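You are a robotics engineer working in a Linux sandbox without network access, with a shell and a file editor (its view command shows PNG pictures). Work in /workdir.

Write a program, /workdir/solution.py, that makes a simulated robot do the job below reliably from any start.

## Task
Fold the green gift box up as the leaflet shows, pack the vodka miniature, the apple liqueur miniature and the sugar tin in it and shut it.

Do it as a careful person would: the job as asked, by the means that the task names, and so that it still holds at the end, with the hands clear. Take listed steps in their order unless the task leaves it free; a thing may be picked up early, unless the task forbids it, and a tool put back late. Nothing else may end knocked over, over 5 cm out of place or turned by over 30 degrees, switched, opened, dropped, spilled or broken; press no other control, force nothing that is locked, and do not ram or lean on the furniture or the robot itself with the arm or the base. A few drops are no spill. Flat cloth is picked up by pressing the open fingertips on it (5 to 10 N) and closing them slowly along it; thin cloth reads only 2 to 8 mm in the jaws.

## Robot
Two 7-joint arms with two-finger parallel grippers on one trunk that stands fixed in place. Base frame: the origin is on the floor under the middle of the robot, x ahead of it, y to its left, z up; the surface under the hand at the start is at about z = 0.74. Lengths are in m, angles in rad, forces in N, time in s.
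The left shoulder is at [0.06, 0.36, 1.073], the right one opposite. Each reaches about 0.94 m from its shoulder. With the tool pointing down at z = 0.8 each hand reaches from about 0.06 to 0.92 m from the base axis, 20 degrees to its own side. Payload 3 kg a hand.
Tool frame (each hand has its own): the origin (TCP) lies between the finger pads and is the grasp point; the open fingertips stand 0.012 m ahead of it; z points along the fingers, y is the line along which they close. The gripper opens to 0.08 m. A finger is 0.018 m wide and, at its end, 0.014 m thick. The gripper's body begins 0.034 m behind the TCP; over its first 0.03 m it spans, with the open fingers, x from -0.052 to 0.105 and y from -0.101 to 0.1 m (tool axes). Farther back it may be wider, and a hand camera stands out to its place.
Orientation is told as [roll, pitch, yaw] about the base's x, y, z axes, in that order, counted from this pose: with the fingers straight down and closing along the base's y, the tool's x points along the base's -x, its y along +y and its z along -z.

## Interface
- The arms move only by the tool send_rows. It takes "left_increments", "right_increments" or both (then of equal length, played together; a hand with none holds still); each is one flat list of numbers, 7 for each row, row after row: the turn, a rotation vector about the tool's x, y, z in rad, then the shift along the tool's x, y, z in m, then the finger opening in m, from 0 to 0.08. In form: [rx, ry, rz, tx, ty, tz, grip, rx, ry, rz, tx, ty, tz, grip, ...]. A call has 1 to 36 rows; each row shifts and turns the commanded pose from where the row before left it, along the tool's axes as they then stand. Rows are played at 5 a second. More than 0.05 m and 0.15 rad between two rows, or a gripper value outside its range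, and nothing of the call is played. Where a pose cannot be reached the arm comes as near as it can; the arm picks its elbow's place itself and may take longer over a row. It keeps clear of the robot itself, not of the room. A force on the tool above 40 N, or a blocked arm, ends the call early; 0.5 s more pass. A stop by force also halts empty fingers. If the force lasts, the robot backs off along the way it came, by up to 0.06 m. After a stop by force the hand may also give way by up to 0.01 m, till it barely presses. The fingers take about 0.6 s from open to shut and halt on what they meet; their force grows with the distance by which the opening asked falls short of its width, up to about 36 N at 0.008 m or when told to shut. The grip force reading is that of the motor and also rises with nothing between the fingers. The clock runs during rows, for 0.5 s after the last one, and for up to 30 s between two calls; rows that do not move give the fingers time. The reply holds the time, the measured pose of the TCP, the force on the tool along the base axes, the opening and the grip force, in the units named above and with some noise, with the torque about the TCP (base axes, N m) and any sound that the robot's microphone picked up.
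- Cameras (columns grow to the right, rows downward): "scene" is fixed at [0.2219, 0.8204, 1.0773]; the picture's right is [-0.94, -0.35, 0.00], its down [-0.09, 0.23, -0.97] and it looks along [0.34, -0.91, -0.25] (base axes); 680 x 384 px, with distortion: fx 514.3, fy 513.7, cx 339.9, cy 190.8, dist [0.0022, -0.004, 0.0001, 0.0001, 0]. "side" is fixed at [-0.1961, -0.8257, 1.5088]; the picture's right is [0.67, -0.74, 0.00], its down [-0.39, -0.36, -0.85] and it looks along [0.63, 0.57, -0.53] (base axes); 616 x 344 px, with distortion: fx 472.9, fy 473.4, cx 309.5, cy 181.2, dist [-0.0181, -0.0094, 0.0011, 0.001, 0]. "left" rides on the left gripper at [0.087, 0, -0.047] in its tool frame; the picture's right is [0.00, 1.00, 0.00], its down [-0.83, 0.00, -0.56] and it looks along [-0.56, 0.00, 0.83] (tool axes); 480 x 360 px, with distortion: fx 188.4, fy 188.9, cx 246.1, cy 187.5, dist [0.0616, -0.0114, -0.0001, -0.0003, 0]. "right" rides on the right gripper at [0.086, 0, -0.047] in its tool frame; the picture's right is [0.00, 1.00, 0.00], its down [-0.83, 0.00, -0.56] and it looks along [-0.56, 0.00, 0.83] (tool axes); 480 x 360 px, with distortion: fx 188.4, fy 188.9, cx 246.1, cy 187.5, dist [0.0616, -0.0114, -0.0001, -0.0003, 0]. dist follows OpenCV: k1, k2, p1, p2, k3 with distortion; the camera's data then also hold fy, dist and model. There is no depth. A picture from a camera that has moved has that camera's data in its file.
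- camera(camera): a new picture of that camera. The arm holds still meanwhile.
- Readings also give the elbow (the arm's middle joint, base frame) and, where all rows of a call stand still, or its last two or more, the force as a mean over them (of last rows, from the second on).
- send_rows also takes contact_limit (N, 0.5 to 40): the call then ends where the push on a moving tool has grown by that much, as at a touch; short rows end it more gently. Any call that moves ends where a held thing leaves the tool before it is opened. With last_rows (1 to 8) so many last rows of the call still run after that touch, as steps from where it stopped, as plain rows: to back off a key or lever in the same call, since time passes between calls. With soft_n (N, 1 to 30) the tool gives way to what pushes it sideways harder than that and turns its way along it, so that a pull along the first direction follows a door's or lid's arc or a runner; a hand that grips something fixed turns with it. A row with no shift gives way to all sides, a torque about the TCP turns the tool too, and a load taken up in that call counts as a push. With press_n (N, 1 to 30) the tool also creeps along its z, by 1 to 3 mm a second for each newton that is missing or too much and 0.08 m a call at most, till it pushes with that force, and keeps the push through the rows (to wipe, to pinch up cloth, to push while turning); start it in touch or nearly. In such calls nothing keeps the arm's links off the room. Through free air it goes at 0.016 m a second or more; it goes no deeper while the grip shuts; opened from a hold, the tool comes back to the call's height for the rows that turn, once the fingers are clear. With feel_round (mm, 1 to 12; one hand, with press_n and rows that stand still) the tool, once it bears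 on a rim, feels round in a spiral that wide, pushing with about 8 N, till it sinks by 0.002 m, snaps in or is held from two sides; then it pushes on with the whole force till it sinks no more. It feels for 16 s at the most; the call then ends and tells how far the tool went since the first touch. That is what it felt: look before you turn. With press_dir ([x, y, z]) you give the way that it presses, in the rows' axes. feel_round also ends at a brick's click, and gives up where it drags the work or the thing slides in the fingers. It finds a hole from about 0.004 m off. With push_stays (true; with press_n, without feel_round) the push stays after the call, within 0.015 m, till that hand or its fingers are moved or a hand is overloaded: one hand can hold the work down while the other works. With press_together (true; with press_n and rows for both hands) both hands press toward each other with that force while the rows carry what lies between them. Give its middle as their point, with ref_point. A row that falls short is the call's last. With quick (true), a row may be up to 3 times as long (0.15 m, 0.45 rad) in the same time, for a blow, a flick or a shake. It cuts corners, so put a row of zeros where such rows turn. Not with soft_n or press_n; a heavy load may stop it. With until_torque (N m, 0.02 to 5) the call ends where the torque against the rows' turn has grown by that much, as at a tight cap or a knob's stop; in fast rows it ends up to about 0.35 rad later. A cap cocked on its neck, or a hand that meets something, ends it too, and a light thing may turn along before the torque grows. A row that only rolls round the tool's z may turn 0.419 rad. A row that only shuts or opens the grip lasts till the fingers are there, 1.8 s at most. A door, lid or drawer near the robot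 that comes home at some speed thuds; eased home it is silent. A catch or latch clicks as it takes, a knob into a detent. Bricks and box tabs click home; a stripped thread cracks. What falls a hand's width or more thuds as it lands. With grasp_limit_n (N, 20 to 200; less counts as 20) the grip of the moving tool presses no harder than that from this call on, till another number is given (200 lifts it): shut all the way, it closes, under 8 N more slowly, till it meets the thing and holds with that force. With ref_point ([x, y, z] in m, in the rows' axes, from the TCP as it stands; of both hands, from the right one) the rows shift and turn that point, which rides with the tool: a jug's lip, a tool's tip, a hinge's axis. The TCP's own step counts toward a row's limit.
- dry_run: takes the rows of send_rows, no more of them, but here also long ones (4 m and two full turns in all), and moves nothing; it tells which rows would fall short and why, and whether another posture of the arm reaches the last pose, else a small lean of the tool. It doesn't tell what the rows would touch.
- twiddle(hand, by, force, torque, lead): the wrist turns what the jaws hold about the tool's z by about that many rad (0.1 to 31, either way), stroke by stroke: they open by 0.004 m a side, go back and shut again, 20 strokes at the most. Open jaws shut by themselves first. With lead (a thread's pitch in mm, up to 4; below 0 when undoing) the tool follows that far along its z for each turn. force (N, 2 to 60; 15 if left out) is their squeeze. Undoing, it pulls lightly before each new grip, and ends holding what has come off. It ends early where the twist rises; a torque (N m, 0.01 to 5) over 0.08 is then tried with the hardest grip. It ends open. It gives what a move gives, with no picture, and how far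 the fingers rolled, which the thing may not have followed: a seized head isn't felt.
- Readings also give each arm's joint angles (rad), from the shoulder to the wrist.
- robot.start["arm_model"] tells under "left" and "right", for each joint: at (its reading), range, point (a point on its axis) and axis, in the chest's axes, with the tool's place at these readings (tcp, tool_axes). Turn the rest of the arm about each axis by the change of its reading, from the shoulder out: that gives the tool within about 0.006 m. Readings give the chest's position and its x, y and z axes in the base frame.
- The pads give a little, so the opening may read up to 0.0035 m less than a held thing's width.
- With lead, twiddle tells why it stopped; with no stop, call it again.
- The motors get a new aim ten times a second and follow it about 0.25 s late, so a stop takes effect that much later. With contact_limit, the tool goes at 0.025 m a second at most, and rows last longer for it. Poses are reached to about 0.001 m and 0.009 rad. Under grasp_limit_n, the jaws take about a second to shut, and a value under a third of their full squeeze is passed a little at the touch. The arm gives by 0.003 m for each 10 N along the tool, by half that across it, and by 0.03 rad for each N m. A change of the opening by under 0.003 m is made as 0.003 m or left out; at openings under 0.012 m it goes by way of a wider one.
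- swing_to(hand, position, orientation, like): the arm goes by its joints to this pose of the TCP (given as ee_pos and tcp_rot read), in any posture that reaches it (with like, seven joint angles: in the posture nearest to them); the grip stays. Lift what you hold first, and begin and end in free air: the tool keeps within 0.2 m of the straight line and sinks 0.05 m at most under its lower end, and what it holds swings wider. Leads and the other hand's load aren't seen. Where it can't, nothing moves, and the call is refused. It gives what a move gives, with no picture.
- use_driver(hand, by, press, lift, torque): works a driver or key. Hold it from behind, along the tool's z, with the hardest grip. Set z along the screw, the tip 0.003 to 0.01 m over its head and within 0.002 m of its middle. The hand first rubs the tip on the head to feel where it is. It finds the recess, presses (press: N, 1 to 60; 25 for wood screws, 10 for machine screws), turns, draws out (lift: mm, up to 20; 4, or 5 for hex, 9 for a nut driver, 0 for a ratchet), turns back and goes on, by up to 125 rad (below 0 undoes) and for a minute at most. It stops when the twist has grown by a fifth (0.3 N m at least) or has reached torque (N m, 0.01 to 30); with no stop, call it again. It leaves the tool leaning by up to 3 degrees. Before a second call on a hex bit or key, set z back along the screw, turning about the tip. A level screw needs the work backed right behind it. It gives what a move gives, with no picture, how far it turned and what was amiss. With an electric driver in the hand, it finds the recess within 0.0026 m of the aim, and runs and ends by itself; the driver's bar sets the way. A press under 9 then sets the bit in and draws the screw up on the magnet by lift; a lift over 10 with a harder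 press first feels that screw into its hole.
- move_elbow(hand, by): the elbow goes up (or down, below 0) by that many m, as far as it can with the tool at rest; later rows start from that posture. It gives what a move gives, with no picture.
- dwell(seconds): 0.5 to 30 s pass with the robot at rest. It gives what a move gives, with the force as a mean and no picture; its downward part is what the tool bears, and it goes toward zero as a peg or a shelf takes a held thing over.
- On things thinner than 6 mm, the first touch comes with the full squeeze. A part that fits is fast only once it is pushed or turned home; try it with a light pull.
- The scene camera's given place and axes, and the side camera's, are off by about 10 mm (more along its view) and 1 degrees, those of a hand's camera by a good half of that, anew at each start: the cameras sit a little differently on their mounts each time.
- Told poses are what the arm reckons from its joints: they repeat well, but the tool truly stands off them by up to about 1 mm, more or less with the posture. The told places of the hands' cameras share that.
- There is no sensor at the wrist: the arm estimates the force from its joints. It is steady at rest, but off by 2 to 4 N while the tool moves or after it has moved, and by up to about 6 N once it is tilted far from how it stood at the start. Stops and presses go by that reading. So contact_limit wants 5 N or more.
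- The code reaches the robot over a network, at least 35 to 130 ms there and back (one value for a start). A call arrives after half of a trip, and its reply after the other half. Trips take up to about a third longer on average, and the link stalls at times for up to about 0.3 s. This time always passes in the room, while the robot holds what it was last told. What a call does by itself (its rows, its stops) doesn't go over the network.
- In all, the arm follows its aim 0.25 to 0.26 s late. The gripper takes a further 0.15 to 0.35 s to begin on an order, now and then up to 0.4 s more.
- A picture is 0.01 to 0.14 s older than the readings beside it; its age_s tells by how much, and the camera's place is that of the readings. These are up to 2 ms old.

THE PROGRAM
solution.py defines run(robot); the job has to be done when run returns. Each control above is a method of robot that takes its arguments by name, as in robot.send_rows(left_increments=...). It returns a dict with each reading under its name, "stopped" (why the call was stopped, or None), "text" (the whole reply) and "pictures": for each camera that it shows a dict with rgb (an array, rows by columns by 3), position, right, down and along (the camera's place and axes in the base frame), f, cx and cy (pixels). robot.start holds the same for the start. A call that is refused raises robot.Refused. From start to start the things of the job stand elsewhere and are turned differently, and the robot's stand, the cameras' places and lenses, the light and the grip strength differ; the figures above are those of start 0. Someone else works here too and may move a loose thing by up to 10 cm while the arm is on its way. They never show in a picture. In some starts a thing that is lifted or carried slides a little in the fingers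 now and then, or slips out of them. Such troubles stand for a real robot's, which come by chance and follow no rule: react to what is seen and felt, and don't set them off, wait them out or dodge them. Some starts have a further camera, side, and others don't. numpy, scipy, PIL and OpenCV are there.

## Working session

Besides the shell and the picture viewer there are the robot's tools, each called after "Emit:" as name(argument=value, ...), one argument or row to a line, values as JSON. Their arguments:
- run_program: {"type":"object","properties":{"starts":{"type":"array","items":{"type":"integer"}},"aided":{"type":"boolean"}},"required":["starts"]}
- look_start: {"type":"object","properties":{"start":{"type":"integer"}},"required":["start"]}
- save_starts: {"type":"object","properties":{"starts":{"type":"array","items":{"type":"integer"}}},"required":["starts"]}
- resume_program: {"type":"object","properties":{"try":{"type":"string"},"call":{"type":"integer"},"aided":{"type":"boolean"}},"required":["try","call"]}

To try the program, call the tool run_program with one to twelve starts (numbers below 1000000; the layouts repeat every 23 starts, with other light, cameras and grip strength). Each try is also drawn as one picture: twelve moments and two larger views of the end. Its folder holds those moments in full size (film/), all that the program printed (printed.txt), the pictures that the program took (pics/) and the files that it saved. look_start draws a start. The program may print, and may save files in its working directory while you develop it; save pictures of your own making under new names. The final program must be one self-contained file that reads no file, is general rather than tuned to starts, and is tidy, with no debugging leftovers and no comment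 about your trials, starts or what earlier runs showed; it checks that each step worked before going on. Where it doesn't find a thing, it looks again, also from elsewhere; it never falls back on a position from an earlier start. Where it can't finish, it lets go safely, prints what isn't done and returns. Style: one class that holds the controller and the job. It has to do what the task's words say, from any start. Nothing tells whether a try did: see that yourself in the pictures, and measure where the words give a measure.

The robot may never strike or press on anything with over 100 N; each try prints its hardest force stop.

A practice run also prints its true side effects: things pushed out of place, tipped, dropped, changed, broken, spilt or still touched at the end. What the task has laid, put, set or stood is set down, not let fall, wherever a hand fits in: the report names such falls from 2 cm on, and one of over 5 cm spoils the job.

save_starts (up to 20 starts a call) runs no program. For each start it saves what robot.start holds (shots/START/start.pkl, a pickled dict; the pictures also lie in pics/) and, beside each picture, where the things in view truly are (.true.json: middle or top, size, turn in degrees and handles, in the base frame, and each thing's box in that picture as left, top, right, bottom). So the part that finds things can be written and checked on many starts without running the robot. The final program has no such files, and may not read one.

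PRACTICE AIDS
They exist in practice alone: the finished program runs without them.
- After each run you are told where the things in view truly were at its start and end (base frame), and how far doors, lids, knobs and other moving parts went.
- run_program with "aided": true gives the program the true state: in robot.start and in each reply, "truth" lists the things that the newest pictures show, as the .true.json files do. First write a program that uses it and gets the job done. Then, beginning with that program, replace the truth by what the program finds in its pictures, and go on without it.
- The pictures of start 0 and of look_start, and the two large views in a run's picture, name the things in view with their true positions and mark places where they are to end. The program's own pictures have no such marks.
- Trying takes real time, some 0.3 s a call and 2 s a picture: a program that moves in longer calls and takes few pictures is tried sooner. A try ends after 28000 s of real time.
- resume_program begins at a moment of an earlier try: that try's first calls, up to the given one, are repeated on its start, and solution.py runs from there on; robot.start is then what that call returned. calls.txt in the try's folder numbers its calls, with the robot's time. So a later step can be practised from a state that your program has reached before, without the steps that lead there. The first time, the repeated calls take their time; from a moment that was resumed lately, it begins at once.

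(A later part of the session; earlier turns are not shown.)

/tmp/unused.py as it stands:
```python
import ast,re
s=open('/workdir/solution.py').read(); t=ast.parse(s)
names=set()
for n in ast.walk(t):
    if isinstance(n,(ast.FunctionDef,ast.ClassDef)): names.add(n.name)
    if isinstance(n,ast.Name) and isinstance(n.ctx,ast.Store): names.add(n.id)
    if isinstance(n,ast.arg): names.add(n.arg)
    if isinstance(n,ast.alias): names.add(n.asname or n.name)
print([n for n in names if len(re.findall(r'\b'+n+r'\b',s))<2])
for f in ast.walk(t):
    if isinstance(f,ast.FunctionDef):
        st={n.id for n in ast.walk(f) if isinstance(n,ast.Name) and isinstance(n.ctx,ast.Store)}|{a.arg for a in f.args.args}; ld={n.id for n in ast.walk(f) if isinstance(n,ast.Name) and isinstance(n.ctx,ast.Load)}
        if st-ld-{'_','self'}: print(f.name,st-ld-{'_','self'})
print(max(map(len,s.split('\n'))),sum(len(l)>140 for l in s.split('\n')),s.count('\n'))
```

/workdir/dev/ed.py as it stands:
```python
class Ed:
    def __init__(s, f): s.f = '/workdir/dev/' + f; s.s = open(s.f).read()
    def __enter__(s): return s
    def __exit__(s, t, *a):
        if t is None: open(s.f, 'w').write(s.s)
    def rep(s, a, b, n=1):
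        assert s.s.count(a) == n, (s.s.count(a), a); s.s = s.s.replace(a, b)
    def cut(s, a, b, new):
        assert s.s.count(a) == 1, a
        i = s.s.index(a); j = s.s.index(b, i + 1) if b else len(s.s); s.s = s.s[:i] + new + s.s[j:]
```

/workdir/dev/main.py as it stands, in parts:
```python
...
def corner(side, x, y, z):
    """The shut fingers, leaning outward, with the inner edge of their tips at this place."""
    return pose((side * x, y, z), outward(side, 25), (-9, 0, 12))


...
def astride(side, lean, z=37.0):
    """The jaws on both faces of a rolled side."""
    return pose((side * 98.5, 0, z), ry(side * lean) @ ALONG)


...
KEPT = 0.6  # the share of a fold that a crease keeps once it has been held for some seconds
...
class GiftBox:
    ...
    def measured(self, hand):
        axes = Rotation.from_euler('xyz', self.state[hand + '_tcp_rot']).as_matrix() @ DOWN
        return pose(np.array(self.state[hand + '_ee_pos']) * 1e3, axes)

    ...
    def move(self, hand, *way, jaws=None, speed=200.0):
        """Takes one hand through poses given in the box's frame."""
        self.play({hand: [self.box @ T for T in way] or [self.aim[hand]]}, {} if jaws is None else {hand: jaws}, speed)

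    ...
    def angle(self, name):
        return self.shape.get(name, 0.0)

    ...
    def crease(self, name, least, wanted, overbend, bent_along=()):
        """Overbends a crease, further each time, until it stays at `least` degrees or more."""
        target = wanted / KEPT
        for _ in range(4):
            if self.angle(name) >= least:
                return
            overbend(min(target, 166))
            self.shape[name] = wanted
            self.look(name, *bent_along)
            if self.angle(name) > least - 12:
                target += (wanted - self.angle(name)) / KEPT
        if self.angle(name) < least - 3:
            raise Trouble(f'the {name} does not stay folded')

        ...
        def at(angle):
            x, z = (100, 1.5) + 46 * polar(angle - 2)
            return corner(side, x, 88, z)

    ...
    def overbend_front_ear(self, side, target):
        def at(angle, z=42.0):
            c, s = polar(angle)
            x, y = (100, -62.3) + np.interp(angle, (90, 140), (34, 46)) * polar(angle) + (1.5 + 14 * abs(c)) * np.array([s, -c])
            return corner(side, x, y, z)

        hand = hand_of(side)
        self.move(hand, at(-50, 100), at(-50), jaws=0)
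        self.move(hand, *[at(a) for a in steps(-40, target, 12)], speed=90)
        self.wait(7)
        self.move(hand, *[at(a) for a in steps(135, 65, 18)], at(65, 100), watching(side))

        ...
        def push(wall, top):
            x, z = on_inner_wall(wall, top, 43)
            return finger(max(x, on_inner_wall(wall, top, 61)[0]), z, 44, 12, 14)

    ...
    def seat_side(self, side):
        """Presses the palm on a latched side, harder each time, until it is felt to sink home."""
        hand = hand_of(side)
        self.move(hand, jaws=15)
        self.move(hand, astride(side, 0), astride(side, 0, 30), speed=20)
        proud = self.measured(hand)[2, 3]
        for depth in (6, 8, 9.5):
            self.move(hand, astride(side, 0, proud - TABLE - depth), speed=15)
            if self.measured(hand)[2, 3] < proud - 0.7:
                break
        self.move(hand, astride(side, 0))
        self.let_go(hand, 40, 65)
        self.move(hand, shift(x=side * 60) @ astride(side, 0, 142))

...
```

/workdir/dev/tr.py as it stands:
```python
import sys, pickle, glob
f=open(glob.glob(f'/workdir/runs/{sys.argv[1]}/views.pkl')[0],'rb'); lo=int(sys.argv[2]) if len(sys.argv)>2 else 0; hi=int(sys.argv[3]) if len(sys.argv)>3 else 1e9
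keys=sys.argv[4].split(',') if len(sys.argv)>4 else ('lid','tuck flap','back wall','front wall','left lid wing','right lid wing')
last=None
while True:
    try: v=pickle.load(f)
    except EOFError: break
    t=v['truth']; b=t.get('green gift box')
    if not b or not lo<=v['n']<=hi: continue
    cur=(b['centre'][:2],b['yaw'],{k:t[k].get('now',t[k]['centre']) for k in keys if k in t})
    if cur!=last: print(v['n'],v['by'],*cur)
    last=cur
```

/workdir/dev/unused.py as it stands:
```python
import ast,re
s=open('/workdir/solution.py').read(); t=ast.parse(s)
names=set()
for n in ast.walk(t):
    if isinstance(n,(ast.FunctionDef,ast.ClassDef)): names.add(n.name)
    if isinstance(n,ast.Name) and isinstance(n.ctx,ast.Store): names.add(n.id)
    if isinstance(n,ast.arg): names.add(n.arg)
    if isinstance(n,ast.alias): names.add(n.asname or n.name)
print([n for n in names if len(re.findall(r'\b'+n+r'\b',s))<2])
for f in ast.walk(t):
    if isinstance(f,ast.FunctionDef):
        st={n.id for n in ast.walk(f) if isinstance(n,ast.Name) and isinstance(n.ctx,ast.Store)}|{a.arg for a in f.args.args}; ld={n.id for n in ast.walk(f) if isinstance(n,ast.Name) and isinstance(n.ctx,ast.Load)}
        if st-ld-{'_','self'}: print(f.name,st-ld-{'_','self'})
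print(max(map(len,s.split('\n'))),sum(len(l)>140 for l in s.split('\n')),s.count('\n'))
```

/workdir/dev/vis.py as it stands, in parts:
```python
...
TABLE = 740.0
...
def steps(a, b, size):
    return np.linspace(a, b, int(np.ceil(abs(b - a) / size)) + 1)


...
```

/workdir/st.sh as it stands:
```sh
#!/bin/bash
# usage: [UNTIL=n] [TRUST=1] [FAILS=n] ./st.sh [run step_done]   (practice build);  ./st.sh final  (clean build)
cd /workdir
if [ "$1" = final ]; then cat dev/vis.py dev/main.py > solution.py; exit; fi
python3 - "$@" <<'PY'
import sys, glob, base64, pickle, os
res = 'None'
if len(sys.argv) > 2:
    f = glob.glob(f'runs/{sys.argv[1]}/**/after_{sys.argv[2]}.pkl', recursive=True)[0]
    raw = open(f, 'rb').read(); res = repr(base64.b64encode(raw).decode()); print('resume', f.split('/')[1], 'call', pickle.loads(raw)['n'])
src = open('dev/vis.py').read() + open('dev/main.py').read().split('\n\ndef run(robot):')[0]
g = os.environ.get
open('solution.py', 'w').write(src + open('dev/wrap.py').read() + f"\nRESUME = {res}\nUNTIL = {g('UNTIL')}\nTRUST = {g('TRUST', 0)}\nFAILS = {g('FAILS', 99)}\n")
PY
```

```bash
cd /workdir; ./st.sh final; for r in 201 216 218 219; do grep seat_side runs/080_start$r/log.txt | grep -v let_go | cut -c1-170 | awk 'NR%1==0' | sed 's/[a-z_]*\/roll_side\/seat_side//' | awk '{printf "%s\n",$0}' | python3 -c "
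import sys,re
out=[]
for l in sys.stdin:
    m=re.findall(r'([lr]) \[([^\]]*)\] w=([\d.]+) F=\[([^\]]*)\]',l)
    for h,p,w,F in m:
        p=[float(v) for v in p.split()]
        if abs(abs(p[0])-98.5)<3 and p[2]<34: out.append((h,p[2],int(F.split()[2])))
print($r,out)"; done; awk '{n=substr($1,2)+0} (n>=76 && n<=96)||(n>=148&&n<=160)||(n>=252&&n<=265)' runs/080_start201/log.txt | cut -c1-190
```

```text
201 [('r', 32.8, 6), ('r', 32.4, 12), ('r', 31.6, 14), ('l', 32.8, 11), ('l', 31.7, 17)]
216 [('r', 32.8, 8), ('r', 32.4, 14), ('r', 31.9, 16), ('l', 33.0, 12), ('l', 31.5, 16)]
218 [('r', 32.8, 4), ('r', 32.4, 11), ('r', 31.6, 13), ('l', 33.0, 7), ('l', 32.1, 12)]
219 [('r', 32.9, 8), ('r', 32.0, 14), ('l', 33.5, 8), ('l', 32.3, 14)]
#76 fold_ears/hold_front l [-225.  -61.  160.] w=79.9 F=[2 4 2] r [225. -10. 170.] w=79.9 F=[ 3  0 -1] 
#77 fold_ears/hold_front/hover l [-26. -62. 125.] w=40.0 F=[0 1 2] r [225. -10. 170.] w=79.9 F=[ 2  1 -2] 
#79 LOOK hold_front/hover/look 0.80 0.1s d=[ 1.1 -0.1 -0.2] lfe=-36.9+39.8 rfe=-36.9+39.0
#80 fold_ears/hold_front l [-25. -62.  52.] w=40.0 F=[1 4 3] r [225. -10. 170.] w=79.9 F=[ 1  0 -2] 
#81 fold_ears/hold_front/pinch l [-26. -62.  52.] w=2.9 F=[0 2 1] r [225. -10. 170.] w=79.9 F=[ 1  0 -2] 
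#83 LOOK fold_ears/look 0.79 0.1s d=[ 0.1 -0.1 -0.1] lfe=-36.9+39.8 rfe=-36.9+39.1
#84 crease/overbend_back_ear/get_under l [-26. -61. 132.] w=2.9 F=[1 2 0] r [196.  88. 117.] w=0.0 F=[ 1  0 -1] 
#85 crease/overbend_back_ear/get_under l [-25. -61. 132.] w=2.9 F=[1 2 1] r [162.  88.  30.] w=0.0 F=[1 0 0] 
#86 crease/overbend_back_ear/get_under l [-25. -62.  52.] w=2.9 F=[1 3 2] r [163.  88.  29.] w=0.0 F=[ 1  0 -1] 
#87 fold_ears/crease/overbend_back_ear l [-26. -62.  51.] w=2.9 F=[2 3 1] r [76. 88. 35.] w=0.0 F=[2 1 1] 
#88 crease/overbend_back_ear/wait l [-26. -62.  51.] w=2.9 F=[1 3 2] r [76. 88. 35.] w=0.0 F=[1 0 1] 
#89 fold_ears/crease/overbend_back_ear l [-25. -62.  51.] w=2.9 F=[2 2 2] r [225. -10. 170.] w=0.0 F=[ 0  0 -1] 
#91 LOOK fold_ears/crease/look 0.81 0.4s d=[ 0.4 -0.5 -0.2] lfe=-36.9+39.8 rfe=-36.9+39.3
#92 fold_ears/crease/overbend_front_ear l [-27. -61.  54.] w=2.9 F=[-3  5 -1] r [125. -99.  71.] w=8.3 F=[ 6 -5  9] stopped in row 13 (right hand): the force on the tool passed its limit at 
#93 back_off/back_off/let_go l [-27. -60.  53.] w=3.2 F=[-4  7  1] r [126. -98.  71.] w=27.5 F=[ 7 -2  2] 
#94 back_off/back_off l [-25. -62.  53.] w=2.9 F=[0 2 1] r [152. -98. 146.] w=28.1 F=[ 2 -1 -2] 
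#95 back_off/back_off/let_go l [-25. -62.  53.] w=22.9 F=[0 2 1] r [152. -98. 146.] w=28.1 F=[ 2 -1 -2] 
#96 back_off/back_off l [-25. -63. 149.] w=22.9 F=[1 2 0] r [152. -98. 147.] w=28.1 F=[0 1 1] 
#148 LOOK fold_ears/look 0.77 0.1s d=[ 0.2 -0.  -0.3] lfe=-36.8+41.1 rt=6.0+5.2 ri=3.1-3.1
#149 crease/overbend_back_ear/get_under l [-196.   88.  116.] w=0.0 F=[-1  1  3] r [ 26. -62. 131.] w=2.9 F=[ 0 -1 -2] 
#150 crease/overbend_back_ear/get_under l [-162.   88.   29.] w=0.0 F=[0 2 0] r [ 26. -62. 131.] w=2.9 F=[ 0  0 -2] 
#151 crease/overbend_back_ear/get_under l [-162.   88.   29.] w=0.0 F=[-2  1  1] r [ 25. -62.  52.] w=2.9 F=[0 1 0] 
#152 fold_ears/crease/overbend_back_ear l [-76.  88.  35.] w=0.0 F=[-1  3  2] r [ 25. -62.  51.] w=2.9 F=[ 1 -1 -1] 
#153 crease/overbend_back_ear/wait l [-76.  88.  35.] w=0.0 F=[-1  3  2] r [ 25. -62.  51.] w=2.9 F=[ 0 -1 -1] 
#154 fold_ears/crease/overbend_back_ear l [-225.  -10.  169.] w=0.0 F=[1 2 1] r [ 25. -62.  51.] w=2.9 F=[ 0 -1 -1] 
#156 LOOK fold_ears/crease/look 0.79 0.5s d=[ 0.2 -0.3 -0.3] lfe=-36.8+41.3 rt=6.0+5.2 ri=3.1-3.1
#157 fold_ears/crease/overbend_front_ear l [-126.  -92.   70.] w=9.0 F=[0 2 1] r [ 25. -61.  52.] w=2.9 F=[-1  1 -1] stopped in row 10 (left hand): the force on the tool passed its limit at 
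#158 back_off/back_off/let_go l [-126.  -93.   70.] w=0.0 F=[0 2 2] r [ 24. -62.  52.] w=22.9 F=[-1  0 -1] 
#159 back_off/back_off l [-126.  -93.   70.] w=0.0 F=[1 2 3] r [ 24. -63. 151.] w=22.9 F=[ 0  1 -1] 
#160 back_off/back_off l [-149.  -85.  151.] w=0.0 F=[0 1 2] r [ 24. -63. 151.] w=22.9 F=[ 0  1 -1] 
#252 close_side/roll_left_side/hold_front l [-225.   -8.  170.] w=79.9 F=[2 1 2] r [ 70. -61.  52.] w=40.0 F=[0 1 0] 
#253 roll_left_side/hold_front/pinch l [-225.   -8.  170.] w=79.9 F=[2 1 2] r [ 70. -61.  52.] w=2.9 F=[0 1 0] 
#255 LOOK close_side/roll_left_side/look 0.87 0.1s d=[0.4 0.6 0.1] li=-0.2+3.2
#256 roll_left_side/start_side/get_under l [-272.   -5.  118.] w=0.0 F=[0 1 2] r [ 70. -63. 109.] w=2.9 F=[ 0  1 -2] 
#257 roll_left_side/start_side/get_under l [-239.   -5.   29.] w=0.0 F=[-1  1  0] r [ 70. -63. 110.] w=2.9 F=[ 1  1 -1] 
#258 roll_left_side/start_side/get_under l [-239.   -5.   29.] w=0.0 F=[-1  1  0] r [ 70. -63.  54.] w=2.9 F=[2 0 6] 
#259 close_side/roll_left_side/start_side l [-166.   -5.  109.] w=0.0 F=[-1  1  1] r [ 69. -63.  54.] w=2.9 F=[1 1 6] 
#260 roll_left_side/start_side/wait l [-166.   -5.  109.] w=0.0 F=[-1  1  1] r [ 69. -63.  54.] w=2.9 F=[1 1 6] 
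#261 close_side/roll_left_side/start_side l [-225.  -10.  170.] w=0.0 F=[0 1 0] r [ 69. -63.  54.] w=2.9 F=[1 1 6] 
#263 LOOK roll_left_side/start_side/look 0.90 1.5s d=[-0.3  0.4 -0.2]
#264 back_off/back_off/let_go l [-224.  -10.  170.] w=0.0 F=[0 1 0] r [ 70. -62.  54.] w=22.9 F=[0 0 0] 
#265 back_off/back_off l [-224.  -10.  170.] w=0.0 F=[0 1 1] r [ 72. -62. 147.] w=22.9 F=[ 1  0 -1] 
```

```bash
cd /workdir; awk '{n=substr($1,2)+0} (n>=43 && n<=76)' runs/080_start201/log.txt | cut -c1-190; python3 dev/tr.py 080_start201 40 80 2>&1 | cut -c1-220 | tail -14; grep -n "def track" -A62 dev/vis.py
```

```text
#43 raise_front/pry_front l [-130.   86.   21.] w=79.9 F=[2 1 0] r [ -70. -167.   17.] w=43.9 F=[-1 -1  0] 
#44 raise_front/pry_front l [-130.   83.   14.] w=79.9 F=[-1  1 13] r [ -70. -167.   18.] w=43.9 F=[-1 -1  0] 
#45 raise_front/pry_front l [-130.   84.   14.] w=79.2 F=[-1  6 11] r [ -70. -159.   14.] w=43.0 F=[ 1 -8  1] 
#46 raise_front/pry_front l [-130.   85.   14.] w=79.4 F=[-2  8 11] r [ -70. -128.   66.] w=43.0 F=[ 3 -7  2] 
#47 raise_front/pry_front/wait l [-130.   85.   14.] w=79.4 F=[-2  8 11] r [ -70. -128.   66.] w=43.0 F=[ 3 -7  3] 
#48 raise_front/pry_front l [-130.   85.   14.] w=79.7 F=[-2  6 11] r [ -70. -175.   68.] w=43.9 F=[ 0  1 -1] 
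#49 raise_front/pry_front/stand_back l [-225.  -10.  170.] w=79.9 F=[2 1 1] r [225.  -9. 170.] w=43.9 F=[ 1 -1 -1] 
#51 LOOK raise_front/look 0.80 0.5s d=[ 0.8 -0.5 -0.1]
#52 raise_front/crease/overbend_front l [-43. 193.  23.] w=79.9 F=[2 2 4] r [  41. -167.   28.] w=43.9 F=[-1  1  0] 
#53 raise_front/crease/overbend_front l [-43. 194.  17.] w=79.9 F=[-1  3 15] r [  41. -167.   28.] w=43.9 F=[-1  1  0] 
#54 raise_front/crease/overbend_front l [-44. 197.  18.] w=78.5 F=[-3 12 12] r [ 41. -56.  38.] w=41.6 F=[  6 -17   8] 
#55 crease/overbend_front/wait l [-44. 197.  17.] w=78.7 F=[-3 12 12] r [ 41. -55.  36.] w=41.9 F=[  6 -14   5] 
#56 raise_front/crease/overbend_front l [-43. 195.  17.] w=79.4 F=[-1  7 14] r [  40. -118.   60.] w=43.9 F=[ 0  1 -2] 
#57 crease/overbend_front/stand_back l [-225.  -10.  170.] w=79.9 F=[2 2 2] r [225. -10. 170.] w=43.9 F=[ 0  0 -1] 
#59 LOOK raise_front/crease/look 0.83 1.2s d=[ 0.9 -0.2 -0.2] F=85.9+0.2 lfe=-7.1-0.1 rfe=-7.1+0.1
#60 raise_front/crease/overbend_front l [-42. 194.  23.] w=79.9 F=[3 3 3] r [  40. -167.   28.] w=43.9 F=[0 0 0] 
#61 raise_front/crease/overbend_front l [-43. 194.  17.] w=79.9 F=[ 0  1 16] r [  40. -167.   28.] w=43.9 F=[0 0 0] 
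#62 raise_front/crease/overbend_front l [-43. 195.  17.] w=79.4 F=[ 1  5 15] r [ 40. -52.  38.] w=41.6 F=[  8 -17  23] 
#63 crease/overbend_front/wait l [-43. 195.  17.] w=79.4 F=[ 1  4 16] r [ 40. -49.  32.] w=43.2 F=[ 1 -7  7] 
#64 raise_front/crease/overbend_front l [-43. 195.  17.] w=79.4 F=[ 1  4 16] r [  40. -119.   60.] w=43.9 F=[-1  1  0] 
#65 crease/overbend_front/stand_back l [-226.  -10.  170.] w=79.9 F=[2 1 1] r [225. -10. 170.] w=43.9 F=[ 0  1 -1] 
#67 LOOK raise_front/crease/look 0.81 2.2s d=[ 0.8 -0.  -0.3] F=94.9+0.1 lfe=-36.9+39.7 rfe=-36.9+30.5
#68 fold_ears/watch/come_in l [-290.   -9.  170.] w=79.9 F=[3 1 2] r [224. -12. 170.] w=43.9 F=[ 0  1 -1] 
#69 watch/come_in/swing l [-290.  -10.  170.] w=79.9 F=[2 1 2] r [224. -12. 170.] w=43.9 F=[ 0  1 -1] 
#70 fold_ears/watch/come_in l [-225.  -10.  170.] w=79.9 F=[0 3 1] r [224. -12. 170.] w=43.9 F=[ 0  1 -1] 
#71 fold_ears/watch/come_in l [-225.  -10.  170.] w=79.9 F=[1 3 1] r [290. -10. 170.] w=43.9 F=[ 0  1 -1] 
#72 watch/come_in/swing l [-225.  -10.  170.] w=79.9 F=[0 3 2] r [290. -10. 170.] w=43.9 F=[ 1  0 -1] 
#73 fold_ears/watch/come_in l [-225.  -10.  170.] w=79.9 F=[-1  3  1] r [225. -10. 170.] w=79.9 F=[2 0 0] 
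#75 LOOK fold_ears/watch/look 0.79 0.8s d=[ 0.8 -0.1 -0.2] lfe=-36.9+39.8 rfe=-36.9+38.8 rbe=0.0+0.1
#76 fold_ears/hold_front l [-225.  -61.  160.] w=79.9 F=[2 4 2] r [225. -10. 170.] w=79.9 F=[ 3  0 -1] 
41 pry_front/hover/look [0.413, 0.11] -89.0 {'lid': 0.0, 'tuck flap': -0.0, 'back wall': -0.0, 'front wall': 0.0, 'left lid wing': 0.0, 'right lid wing': 0.0}
50 raise_front/look [0.415, 0.11] -88.0 {'lid': 0.0, 'tuck flap': -0.0, 'back wall': -0.0, 'front wall': 0.0, 'left lid wing': 0.3, 'right lid wing': 0.0}
58 raise_front/crease/look [0.421, 0.106] -86.0 {'lid': 0.0, 'tuck flap': -0.0, 'back wall': -0.0, 'front wall': 85.9, 'left lid wing': 0.3, 'right lid wing': 0.0}
66 raise_front/crease/look [0.422, 0.105] -86.0 {'lid': 0.0, 'tuck flap': -0.0, 'back wall': -0.0, 'front wall': 94.9, 'left lid wing': 0.3, 'right lid wing': 0.0}
406:def track(views, shape, loose, changed):
407-    """Follows the box and its loose creases to where the views show them. The changed creases may stand at any angle."""
408-    def best(fits):
409-        return max(fits, key=lambda other: other.merit)
410-
411-    def follow(guess):
412-        result = fit(views, guess, doubt)
413-        for _ in range(2):
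414-            before = result
415-            for name in changed:
416-                rival = best(fit(views, {**result.shape, name: angle}, {name: 10}, (6, 3, 2)) for angle in range(-6, 110, 12))
417-                if rival.merit > result.merit + 7:
418-                    result = best(fit(views, {**start, **{k: rival.shape[k] for k in changed}}, doubt, (5, 3, 2, 2)) for start in (guess, rival.shape))
419-            if result is before:
420-                break
421-        return result
422-
423-    doubt = dict(x=10, y=10, yaw=3, **{name: 8 if name in changed else 2 for name in loose})
424-    near = follow(shape)
425-    return near if near.share > 0.6 else best([near, follow(search_box(views, shape, shape['yaw'] + np.array([-25, 0, 25])))])
426-
427-
428-# ---------------------------------------------------------------------- seeing the table and the gifts
429-
430-def find_table(views, shape):
431-    """The table's frame: the origin at its near right corner, x away from the robot, y along its front edge."""
432-    eyes, lights = [eye_of(view, shape) for view in views], []
433-    for view, eye in zip(views, eyes):
434-        points, clear = ground(view, eye)
435-        clear &= points[..., 0] > STAND[0, 0] + 40
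436-        lights.append(np.where(clear.repeat(4, 0).repeat(4, 1) & ~is_green(view), np.log(view['rgb'].mean(-1) + 10), np.float32('nan')))
437-
438-    def best_edge(frame, offsets, span):
439-        points = moved(frame, np.stack(np.broadcast_arrays(offsets[:, None], span, 0), -1))
440-        rises = 0
441-        for view, eye, light in zip(views, eyes, lights):
442-            pixels = project(view, eye, points)
443-            values = np.where(in_frame(view, pixels), sample(light, pixels), np.nan)
444-            rises = rises + np.nansum(np.clip(values[3:] - values[:-3], -0.6, 0.6), axis=1)
445-        return rises.max(), frame @ shift(x=(offsets[3:] + offsets[:-3])[rises.argmax()] / 2)
446-
447-    fronts = [best_edge(on_table(0, 0, yaw), np.arange(130, 560, 4), np.arange(-600, 700, 10)) for yaw in steps(-30, 30, 0.5)]
448-    front = max(fronts, key=lambda pair: pair[0])[1]
449-    return best_edge(front @ pose((0, 0, 0), rz(90)), np.arange(-800, 100, 4), np.arange(-300, 0, 5))[1] @ pose((0, 0, 0), rz(-90))
450-
451-
452-def on_top(table, points):
453-    x, y, _ = np.moveaxis(moved(inverse(table), points), -1, 0)
454-    return (x > 12) & (x < 700) & (y > 12) & (y < 1300)
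455-
456-
457-def table_colour(views, shape, table):
458-    """How one camera shows the bare table round the blank, where it is not overexposed."""
459-    colours = []
460-    for view in views:
461-        points, clear = ground(view, eye_of(view, shape))
462-        clear &= on_top(table, points) & (np.linalg.norm(points - placed(shape)[0, :3, 3], axis=-1) < 330)
463-        colours.append(view['rgb'][2::4, 2::4][clear & (blocks(is_green(view) | (view['rgb'].max(-1) > 252)) == 0)])
464-    return np.median(np.concatenate(colours), axis=0)
465-
466-
467-def tinted(view, white, hues, saturation):
468-    hue, strength, value = cv2.split(cv2.cvtColor(cv2.GaussianBlur(view['rgb'], (0, 0), 0.7) / np.float32(white), cv2.COLOR_RGB2HSV))
```

```bash
cd /workdir/dev; python3 - <<'EOF'
from ed import Ed
with Ed('main.py') as e:
    e.rep('''                target += (wanted - self.angle(name)) / KEPT
''', '''                target += wanted - self.angle(name)
''')
    e.rep('''        self.move(hand, at(-50, 100), at(-50), jaws=0)
        self.move(hand, *[at(a) for a in steps(-40, target, 12)], speed=90)
''', '''        self.move(hand, corner(side, 85, -97, 100), corner(side, 85, -97, 42), jaws=0)
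        self.move(hand, *[at(a) for a in steps(-50, target, 12)], speed=90)
''')
    e.rep('''        """Presses the palm on a latched side, harder each time, until it is felt to sink home."""''',
          '''        """Presses the palm on a latched side, harder each time, until it has sunk home or bears a firm push."""''')
    e.rep('''        for depth in (6, 8, 9.5):
            self.move(hand, astride(side, 0, proud - TABLE - depth), speed=15)
            if self.measured(hand)[2, 3] < proud - 0.7:
''', '''        for depth in (7, 9, 11, 13):
            self.move(hand, astride(side, 0, proud - TABLE - depth), speed=15)
            if self.measured(hand)[2, 3] < proud - 1.4 or self.state[hand + '_ft_force'][2] > 23:
''')
EOF
cd ..; ./st.sh final; python3 dev/unused.py; python3 dev/dry.py 11 3 17 12 2>&1 | tail -8 | cut -c1-400; ./st.sh; sed -n 468,629p dev/vis.py
```

```text
['__init__']
163 16 1466
The box is folded, packed and shut.
11 calls 302 t 620 [390. 202. -93.]    dev2 r [ -78   31 -202] dev3 l [ -63  -62 -211] pry_front {'right stand': 125} pry_front {'right stand': 126} overbend_front {'right stand': 121} hold_front {'left shoulder': 293} hover {'left shoulder': 294} overbend_front_ear {'left shoulder': 294} dev93 l [-12  10 -30] dev165 l [ 47 -21   2] dev179 r [ 75 -10   6] dev180 l [ 47 -21   2] dev181 l [ 47 -21  
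The box is folded, packed and shut.
3 calls 341 t 686 [462.  68. -87.]    dev1 l [ -64  -30 -189] dev3 r [ -59   30 -200] sugar tin leaning=True fault 0 tilt 0 dev8 r [29 13  0] dev22 r [29 13  0] pry_front[0, 11, 40] dev119 l [ -1  18 -26] vodka miniature leaning=True fault 0 tilt 20 dev218 r [ 42 -21  25]
The box is folded, packed and shut.
17 calls 303 t 622 [422. 110. -90.]    dev2 r [ -79   50 -200] dev4 l [ -77  -40 -202] pry_front[0, 11, 40] dev94 l [ -7  16 -28] dev166 l [ 28 -13   0] dev180 r [ 54 -21  28] dev181 l [ 28 -13   0] dev182 l [ 28 -13   0] dev197 l [ 28 -13   0] dev199 l [ 10 -34  -7]
The box is folded, packed and shut.
12 calls 303 t 622 [462.  30. -90.]    dev2 l [ -78  -32 -200] dev4 r [ -73   50 -205] pry_front[0, 11, 40] dev94 l [  4  18 -26] dev180 r [ 34 -18  17]
    hue, strength, value = cv2.split(cv2.cvtColor(cv2.GaussianBlur(view['rgb'], (0, 0), 0.7) / np.float32(white), cv2.COLOR_RGB2HSV))
    return (hue > hues[0]) & (hue < hues[1]) & (strength > saturation) & (value * strength * white.mean() > 14)


SHEET = pose((0, 0, 0), rz(-90) @ rx(70))


def find_leaflet(views, shape, whites):
    """The leaflet's frame, from its nine green drawings: the origin in the middle of its front foot, x toward its back."""
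    rows = ((54, 52), (146, 28), (236, 42))
    drawings = [moved(SHEET @ shift(u, v), at_height(both([(half, -30), (half, 30)]), 0)) for u in (-137, 0, 137) for v, half in rows]
    masks = []
    for view in views:
        card = silhouette(view['green'].shape, [project(view, eye_of(view, shape), moved(placed(shape)[0], o)) for o in outlines_of(shape)])
        masks.append(tinted(view, whites[view['name']], (100, 170), 0.13) & (cv2.dilate(card, np.ones((7, 7))) == 0))
    return on_table(*search(views, shape, drawings, masks, range(640, 1000, 25), range(-40, 41, 8), 0.3))


def prism(outline, low, high):
    return np.r_[at_height(outline, low), at_height(outline, high)]


Form = namedtuple('Form', 'body labels caps solid yaws width grips')
Gift = namedtuple('Gift', 'form hues saturation slots')
FLASK = prism(both([(21, -48), (21, 17), (16, 24), (7, 31)]), 1.5, 18.5)
DRUM = prism(23.5 * polar(np.arange(0, 360, 20)).T, 0, 19)
BOTTLE = Form(body=FLASK, labels=[at_height(both([(18, -37), (18, 8.5)]), 20)], caps=[prism(both([(7, 34), (7, 48)]), 4, 16)],
              solid=prism(both([(7, -48), (21, -48), (21, -26), (21, -4), (21, 17), (8, 48)]), 0, 20),
              yaws=range(0, 360, 45), width=41.6, grips=[pose((0, -6, 18), rz(yaw) @ DOWN) for yaw in (90, -90)])
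TIN = Form(body=DRUM, labels=[], caps=[], solid=DRUM, yaws=[0], width=45.2, grips=[pose((0, 0, 23), rz(yaw) @ DOWN) for yaw in range(0, 360, 15)])
GOLD = (25, 55), 0.32
GIFTS = {'vodka miniature': Gift(BOTTLE, (190, 235), 0.3, (-1, 1, 0)),
         'apple liqueur miniature': Gift(BOTTLE, (70, 112), 0.33, (1, -1, 0)),
         'sugar tin': Gift(TIN, *GOLD, (0, -1, 1))}


def glare_in(view, white, colour):
    """The pale spots inside the patches of a colour, where glass or tin mirrors the light."""
    patches = cv2.findContours(cv2.morphologyEx(np.uint8(colour), cv2.MORPH_CLOSE, np.ones((7, 7))), cv2.RETR_EXTERNAL, cv2.CHAIN_APPROX_SIMPLE)[0]
    return (silhouette(colour.shape, [cv2.convexHull(patch)[:, 0] for patch in patches]) > 0) & (view['rgb'].sum(-1) > 0.85 * white.sum())


def fit_gift(gift, views, shape, whites, posed, starts, strides):
    """The pose posed(*values) in which the gift covers its colour best, or None if no view shows enough of it there."""
    eyes, gains = [eye_of(view, shape) for view in views], []
    for view, eye in zip(views, eyes):
        points, clear = ground(view, eye, posed(*starts[0])[2, 3] - TABLE + 15)
        for j, P in enumerate(placed(shape)):
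            met, gap = crossing(j, P, eye, points)
            clear &= ~(met & (gap < 0))
        white, loss = whites[view['name']], -0.5 * clear.repeat(4, 0).repeat(4, 1)
        colour = tinted(view, white, gift.hues, gift.saturation)
        dark = view['rgb'].sum(-1) < 0.75 * white.sum()
        gains.append([np.where(colour | glare_in(view, white, colour), 1, loss), np.where(colour | dark, 0.6 * colour + 0.4 * dark, loss),
                      -3 * loss * tinted(view, white, *GOLD)])

    def covered(values):
        T = posed(*values)
        for view, eye, (on_body, on_label, on_cap) in zip(views, eyes, gains):
            body, label, cap = (silhouette(on_body.shape, [cv2.convexHull(np.float32(project(view, eye, moved(T, part))))[:, 0] for part in parts])
                                for parts in ([gift.form.body], gift.form.labels, gift.form.caps))
            yield on_body[body > label], on_label[label > 0], on_cap[cap > body]

    best = climb(lambda values: sum(part.sum() for parts in covered(values) for part in parts), starts, strides)[1]
    return posed(*best) if any((body > 0).sum() > 0.3 * len(body) + 12 for body, *_ in covered(best)) else None


def find_gift(gift, views, shape, table, whites, z=0.0):
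    """The pose of a gift that lies at this height above the table, or None."""
    spots = []
    for view in views:
        behind, points = (ground(view, eye_of(view, shape), height)[0] for height in (0, z + 12))
        spots += list(points[on_top(table, behind) & (blocks(tinted(view, whites[view['name']], gift.hues, gift.saturation)) > 0.4), :2])
    if len(spots) < 4:
        return None
    spots = np.array(spots[::len(spots) // 500 + 1])
    near = np.linalg.norm(spots[:, None] - spots, axis=2) < np.ptp(gift.form.body[:, 1])
    middle = spots[near[near.sum(1).argmax()]].mean(0)
    centred = shift(y=-(gift.form.body[:, 1].max() + gift.form.body[:, 1].min()) / 2, z=z)
    starts = [(*middle, yaw) for yaw in gift.form.yaws]
    return fit_gift(gift, views, shape, whites, lambda *place: on_table(*place) @ centred, starts, (8, 8, 16 if len(starts) > 1 else 0))


# ---------------------------------------------------------------------- making room

HUB = shift(y=46)
SHOULDERS = {'left': np.array([60, 360, 1073]), 'right': np.array([60, -360, 1073])}
STAND = np.array([(165, y, TABLE) for y in range(-500, 500, 20)])
TENT = np.array([(x, y, 275 - 2.75 * abs(x - 100)) for x in steps(0, 200, 8) for y in steps(-212, 212, 18)])
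TENT_FOOT = TENT[(TENT[:, 0] == 0) | (np.abs(TENT[:, 1]) == 212)]
GAP_MAP = 2 * cv2.distanceTransform(1 - silhouette((400, 400), [(np.array(p[3]) - HUB[:2, 3]) / 2 + 200 for p in PANELS.values()]), cv2.DIST_L2, 5)


def gaps(places, points):
    """How near the flat blank comes to these points with its hub at each of these places."""
    c, s = polar(places[:, 2])[..., None]
    dx, dy = np.moveaxis(points[:, :2] - places[:, None, :2], -1, 0)
    row, column = np.clip(np.array([c * dy - s * dx, c * dx + s * dy]) / 2 + 200.5, 0, 399).astype(int)
    return GAP_MAP[row, column].min(1)


def along_route(route):
    return np.concatenate([np.linspace(a, b, int(np.abs((b - a) / (10, 10, 2)).max()) + 2) for a, b in zip(route, route[1:])])


def plan_route(start, table, leaflet, gifts):
    """The places of the hub on the way to where both arms work well, and the gifts that lie in that way."""
    room = np.r_[STAND, moved(leaflet, TENT_FOOT)]
    solids = {name: moved(T, GIFTS[name].form.solid) for name, T in gifts.items()}

    def overhang(places, points):
        corners = np.array([moved(inverse(table) @ on_table(*place), points) for place in places])
        return np.maximum(-corners[..., :2].min((1, 2)), 0)

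    def bother(name):
        return 4 if GIFTS[name].form is BOTTLE else 1

    goals = np.array([(x, y, yaw) for x in range(420, 580, 8) for y in range(-60, 240, 10) for yaw in (-93, -90, -87, -84)], float)
    cost = (((goals - (510, 50, -89)) / (60, 90, 8)) ** 2).sum(1) + np.linalg.norm(goals[:, :2] - start[:2], axis=1) / 200
    cost += np.maximum(20 - gaps(goals, room), 0) ** 2 / 20 + overhang(goals, at_height(both([(200, -135), (200, 0)]), 0))
    for side in SIDES:
        wrists = np.array([moved(on_table(*place), (side * 200, -140, 0)) for place in goals]) - SHOULDERS[hand_of(side)]
        cost += np.maximum(300 - np.hypot(wrists[:, 0], wrists[:, 1]), 0) / 8
    goal = goals[np.argmin(cost + sum(bother(name) * (gaps(goals, solid) < 40) for name, solid in solids.items()))]

    def in_the_way(places):
        spaces = {name: gaps(places, solid) for name, solid in solids.items()}
        return [name for name, space in spaces.items() if space[1:].min() <= np.clip(space[0] - 3, 0, 10) or space[-1] < 40]

    def effort(route):
        places = along_route(route)
        space = gaps(places, room)
        return (sum(map(bother, in_the_way(places))) + max(min(space[0], 15) - space.min(), 0) + overhang(route[1:], DRUM * 5).max()
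                + np.linalg.norm(np.diff(route[:, :2], axis=0), axis=1).sum() / 400 + len(route) / 10)

    pivots = [start[:2] + (x, y) for x in range(-120, 121, 20) for y in range(-100, 261, 20)]
    start = np.r_[start[:2], goal[2] + wrap(start[2] - goal[2])]
    route = min([np.array([start, goal])] + [np.array([start, (*p, start[2]), (*p, goal[2]), goal]) for p in pivots if p[1] < 260], key=effort)
    return route, in_the_way(along_route(route))


def clearance(T, width, points):
    local = moved(inverse(T), points)
    return min(np.maximum(low - local, local - high).max(1).min() for low, high in hand_parts(width))


def eased(hand, T):
    """This pose, leaning away from the shoulder about the fingertips if the wrist would come too near it."""
    x, y, z = moved(T, (0, 0, -207)) - SHOULDERS[hand]
    lean = np.clip(296 - np.hypot(x, y), 0, 50) / 3.5 if -115 < z < 110 else 0
    return hinge(moved(T, (0, 0, 12)), turn((-y, x, 0) / np.hypot(x, y), lean)) @ T if lean > 1 else T


def inward_yaw(hand, T):
    return yaw_of(T @ pose((0, 0, 0), DOWN)) * (1 if hand == 'right' else -1)


def strain(hand, T):
    """How far this pose lies outside what the arm reaches with ease, in mm and degrees."""
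    x, y, z = moved(T, (0, 0, -207)) - SHOULDERS[hand]
    yaw = inward_yaw(hand, T)
    return max(305 - np.hypot(x, y), np.hypot(np.hypot(x, y) - 88, z) - 700, -60 - yaw, yaw - 170, 0)
```

```bash
cd /workdir; grep -H "Could not pack\|Could not lay" runs/*/printed.txt | cut -c1-170; grep -h "left the tool" runs/*/log.txt | cut -c1-210 | grep "pack\|aside\|pick"; awk '{n=substr($1,2)+0} (n>=234 && n<=262)' runs/075_start108/log.txt | cut -c1-150; sed -n 234,262p runs/075_start108/calls.txt | tr '\n' ';'
```

```text
runs/059_start22/printed.txt:Could not pack the sugar tin: stopped in row 4 (left hand): the held thing left the tool; the commanded pose is now the measured one
runs/059_start22/printed.txt:Could not pack the sugar tin: it found no way there; nothing moved
runs/061_start22/printed.txt:Could not pack the apple liqueur miniature: the apple liqueur miniature is no longer where it was
runs/061_start3/printed.txt:Could not lay the blank out: the sugar tin is no longer where it was
runs/061_start3/printed.txt:Could not lay the blank out: the sugar tin is no longer where it was
runs/064_start20/printed.txt:Could not pack the vodka miniature: stopped in row 5 (right hand): the held thing left the tool; the commanded pose is now the measured one
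runs/069_start10/printed.txt:Could not pack the vodka miniature: the vodka miniature is no longer where it was
runs/069_start10/printed.txt:Could not pack the vodka miniature: the vodka miniature is no longer where it was
runs/069_start10/printed.txt:Could not pack the vodka miniature: the vodka miniature is no longer where it was
runs/069_start10/printed.txt:Could not pack the vodka miniature: the vodka miniature is no longer where it was
runs/069_start21/printed.txt:Could not pack the vodka miniature: the vodka miniature is no longer where it was
runs/069_start21/printed.txt:Could not pack the apple liqueur miniature: the apple liqueur miniature is no longer where it was
runs/069_start21/printed.txt:Could not pack the apple liqueur miniature: the apple liqueur miniature is no longer where it was
runs/069_start21/printed.txt:Could not pack the apple liqueur miniature: the apple liqueur miniature is no longer where it was
runs/069_start21/printed.txt:Could not pack the apple liqueur miniature: the apple liqueur miniature is no longer where it was
runs/069_start3/printed.txt:Could not pack the vodka miniature: stopped in row 8 (right hand): the held thing left the tool; the commanded pose is now the measured one
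runs/070_start1/printed.txt:Could not pack the apple liqueur miniature: the apple liqueur miniature is no longer where it was
runs/070_start2/printed.txt:Could not pack the vodka miniature: the vodka miniature is no longer where it was
runs/074_start104/printed.txt:Could not pack the sugar tin: stopped in row 13 (left hand): the held thing left the tool; the commanded pose is now the measured one
runs/075_start119/printed.txt:Could not pack the apple liqueur miniature: the apple liqueur miniature is not seen in the box
runs/075_start119/printed.txt:Could not pack the apple liqueur miniature: the apple liqueur miniature is no longer where it was
runs/075_start119/printed.txt:Could not pack the apple liqueur miniature: the apple liqueur miniature is no longer where it was
runs/075_start119/printed.txt:Could not pack the apple liqueur miniature: the apple liqueur miniature is no longer where it was
runs/075_start119/printed.txt:Could not pack the apple liqueur miniature: the apple liqueur miniature is no longer where it was
runs/075_start119/printed.txt:Could not pack the apple liqueur miniature: the apple liqueur miniature is no longer where it was
runs/076_start203/printed.txt:Could not pack the vodka miniature: stopped in row 20 (right hand): the held thing left the tool; the commanded pose is now the measured one
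runs/077_start209/printed.txt:Could not pack the sugar tin: stopped in row 18 (left hand): the held thing left the tool; the commanded pose is now the measured one
runs/077_start210/printed.txt:Could not pack the vodka miniature: stopped in row 5 (right hand): the held thing left the tool; the commanded pose is now the measured one
runs/078_start212/printed.txt:Could not pack the vodka miniature: stopped in row 23 (right hand): the held thing left the tool; the commanded pose is now the measured one
runs/078_start214/printed.txt:Could not pack the sugar tin: the sugar tin is not between the fingers
#291 pack/pick l [-144  318   52] w=35.0 F=[ 0  0 -2] r [418  63 330] w=79.8 F=[ 0 -2 -1] stopped in row 4 (left hand): the held thing left the tool; the commanded pose is now the measured one
#306 pack l [-415   64  330] w=80.0 F=[2 0 0] r [280  57  52] w=25.6 F=[1 3 4] stopped in row 5 (right hand): the held thing left the tool; the commanded pose is now the measured one
#346 pack l [-416   64  330] w=80.1 F=[-1 -1  0] r [ 306 -127   52] w=0.0 F=[ 2 -1 -1] stopped in row 8 (right hand): the held thing left the tool; the commanded pose is now the measured one
#311 pack l [-190  -15  105] w=34.8 F=[0 1 0] r [421  16 330] w=79.4 F=[0 1 0] stopped in row 13 (left hand): the held thing left the tool; the commanded pose is now the measured one
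#234 seek/overview/fly l [-158    0  142] w=39.9 F=[1 0 2] r [225 -10 330] w=79.8 F=[1 0 0] 
#235 overview/fly/swing l [-158    0  142] w=39.9 F=[0 0 1] r [327 -61 380] w=79.8 F=[-1  1  1] 
#236 seek/overview/fly l [-159    0  330] w=39.9 F=[1 0 0] r [327 -60 380] w=79.8 F=[-1  1  1] 
#237 overview/fly/swing l [-133  -49  380] w=39.9 F=[-1 -2  1] r [327 -61 380] w=79.8 F=[-1  0  2] 
#238 pack/seek/overview l [-132  -49  380] w=79.8 F=[-1 -1  0] r [327 -60 380] w=79.8 F=[-1  1  2] 
#240 SPOT vodka (array([741.9, -74.3]), -32) (array([741., -74., 750.]), -29.0, 0)
#242 LOOK pack/look 0.77 0.1s d=[ 0.5  0.6 -0. ]
#243 pick/fly/swing l [-419   37  330] w=79.8 F=[1 0 0] r [327 -60 380] w=79.8 F=[-1  0  1] 
#244 pick/fly/swing l [-419   37  330] w=79.8 F=[0 1 2] r [184 262 330] w=79.8 F=[ 1 -1  0] 
#245 pack/pick l [-419   37  330] w=79.8 F=[0 0 1] r [184 262 198] w=79.8 F=[-1  1  2] 
#246 SPOT vodka (array([741.4, -73.1]), -30) (array([741., -74., 750.]), -29.0, 0)
#247 pack/pick l [-419   37  330] w=79.8 F=[0 0 1] r [183 261  88] w=79.8 F=[0 0 1] 
#248 SPOT vodka (array([740.5, -72.5]), -28) (array([741., -74., 750.]), -29.0, 0)
#249 pack/pick l [-419   37  330] w=79.8 F=[0 0 1] r [183 261  17] w=63.9 F=[ 0 -1  2] 
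#250 pack/pick/pinch l [-419   37  330] w=79.8 F=[0 0 1] r [183 261  18] w=41.7 F=[ 0 -1  2] 
#251 pack/pick l [-419   37  330] w=79.8 F=[0 0 1] r [182 261  53] w=41.7 F=[ 1  0 -1] 
#252 pack l [-419   37  330] w=79.8 F=[1 0 0] r [138 -15 107] w=41.7 F=[ 0  0 -1] 
#254 LOOK pack/look 0.75 0.1s d=[ 0.6  0.8 -0.3]
#255 HELD [-6.  0. 18.] [-6.8 -0.  18.1] [0.5 0.  0. ] (array([-5.1, -0.2,  7.4]), 12)
#256 pack/set_down l [-419   37  330] w=79.8 F=[1 0 0] r [-46  -4  52] w=41.7 F=[1 0 1] 
#257 pack/set_down l [-419   37  330] w=79.8 F=[1 0 0] r [-46  -4  26] w=41.7 F=[0 0 0] 
#258 pack/set_down/let_go l [-419   37  330] w=79.8 F=[1 0 0] r [-46  -4  26] w=50.7 F=[0 0 1] 
#259 pack/set_down l [-419   37  330] w=79.8 F=[1 0 0] r [-40  -4 125] w=50.7 F=[0 0 0] 
#260 pack l [-419   37  330] w=79.8 F=[1 0 0] r [-49 -16 150] w=79.8 F=[0 0 0] 
#261 SPOT vodka (array([471.9, 147.5]), -88) (array([472., 147., 753.]), -89.0, 0)
#262 seek/overview/fly l [-419   37  330] w=79.8 F=[1 0 0] r [-49 -15 330] w=79.8 F=[1 0 1] 
234 497.8 s send_rows;235 500.4 s swing_to;236 503.3 s send_rows;237 504.8 s swing_to;238 505.9 s send_rows;239 506.0 s camera;240 506.0 s camera;241 506.5 s camera;242 506.6 s camera;243 509.3 s swing_to;244 513.0 s swing_to;245 515.8 s send_rows;246 515.9 s camera;247 518.8 s send_rows;248 518.9 s camera;249 521.4 s send_rows;250 523.1 s send_rows;251 524.8 s send_rows;252 531.4 s send_rows;253 531.5 s camera;254 531.5 s camera;255 531.7 s camera;256 535.1 s send_rows;257 537.1 s send_rows;258 538.2 s send_rows;259 540.8 s send_rows;260 542.9 s send_rows;261 543.0 s camera;262 546.0 s send_rows;
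```

```bash
cd /workdir; sed -n 268,332p runs/078_start214/calls.txt | tr '\n' ';'; ls runs/078_start214/pics/*.png | sed 's/.*\///' | tail -52 | tr '\n' ' '; n=$(ls runs/078_start214/pics/*.png | wc -l); python3 dev/tools.py 078_start214 'pics/*.png' 5 360 $((n-44)) $((n-24))
```

```text
268 565.4 s send_rows;269 567.4 s send_rows;270 568.9 s send_rows;271 571.5 s send_rows;272 573.7 s send_rows;273 573.8 s camera;274 576.9 s send_rows;275 579.5 s swing_to;276 582.2 s swing_to;277 582.4 s camera;278 582.5 s camera;279 582.7 s camera;280 582.8 s camera;281 585.3 s swing_to;282 587.4 s swing_to;283 590.2 s send_rows;284 590.3 s camera;285 593.0 s send_rows;286 593.1 s camera;287 595.6 s send_rows;288 597.2 s send_rows;289 598.2 s send_rows;290 601.0 s send_rows;291 603.7 s swing_to;292 606.5 s send_rows;293 608.3 s swing_to;294 609.9 s send_rows;295 610.0 s camera;296 610.1 s camera;297 610.4 s camera;298 610.7 s camera;299 613.9 s swing_to;300 615.5 s swing_to;301 618.3 s send_rows;302 618.6 s camera;303 621.3 s send_rows;304 621.4 s camera;305 623.9 s send_rows;306 625.6 s send_rows;307 627.5 s send_rows;308 631.9 s send_rows;309 632.0 s camera;310 632.1 s camera;311 632.3 s camera;312 635.3 s send_rows;313 637.4 s send_rows;314 638.8 s send_rows;315 641.4 s send_rows;316 643.0 s send_rows;317 643.1 s camera;318 646.9 s send_rows;319 649.9 s swing_to;320 652.3 s send_rows;321 655.1 s send_rows;322 656.8 s swing_to;323 659.2 s send_rows;324 659.3 s camera;325 659.4 s camera;326 662.6 s send_rows;327 664.7 s swing_to;328 668.9 s send_rows;329 669.0 s camera;330 669.1 s camera;331 671.4 s send_rows;332 673.2 s send_rows;281_right.png 288_right.png 292_left.png 293_right.png 294_left.png 295_right.png 299_right.png 302_right.png 307_left.png 308_right.png 309_right.png 315_right.png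 320_left.png 321_right.png 322_left.png 323_right.png 327_left.png 329_left.png 338_left.png 339_right.png 341_left.png 342_right.png 346_left.png 348_left.png 353_left.png 354_right.png 355_left.png 362_left.png 369_left.png 370_right.png 374_left.png 375_right.png 388_left.png 389_right.png 401_left.png 402_right.png 406_left.png 407_right.png 420_left.png 421_right.png 432_left.png 433_right.png 438_left.png 439_right.png 450_left.png 451_right.png 456_left.png 457_right.png 470_left.png 471_right.png 484_left.png 485_right.png /workdir/runs/078_start214 126
```

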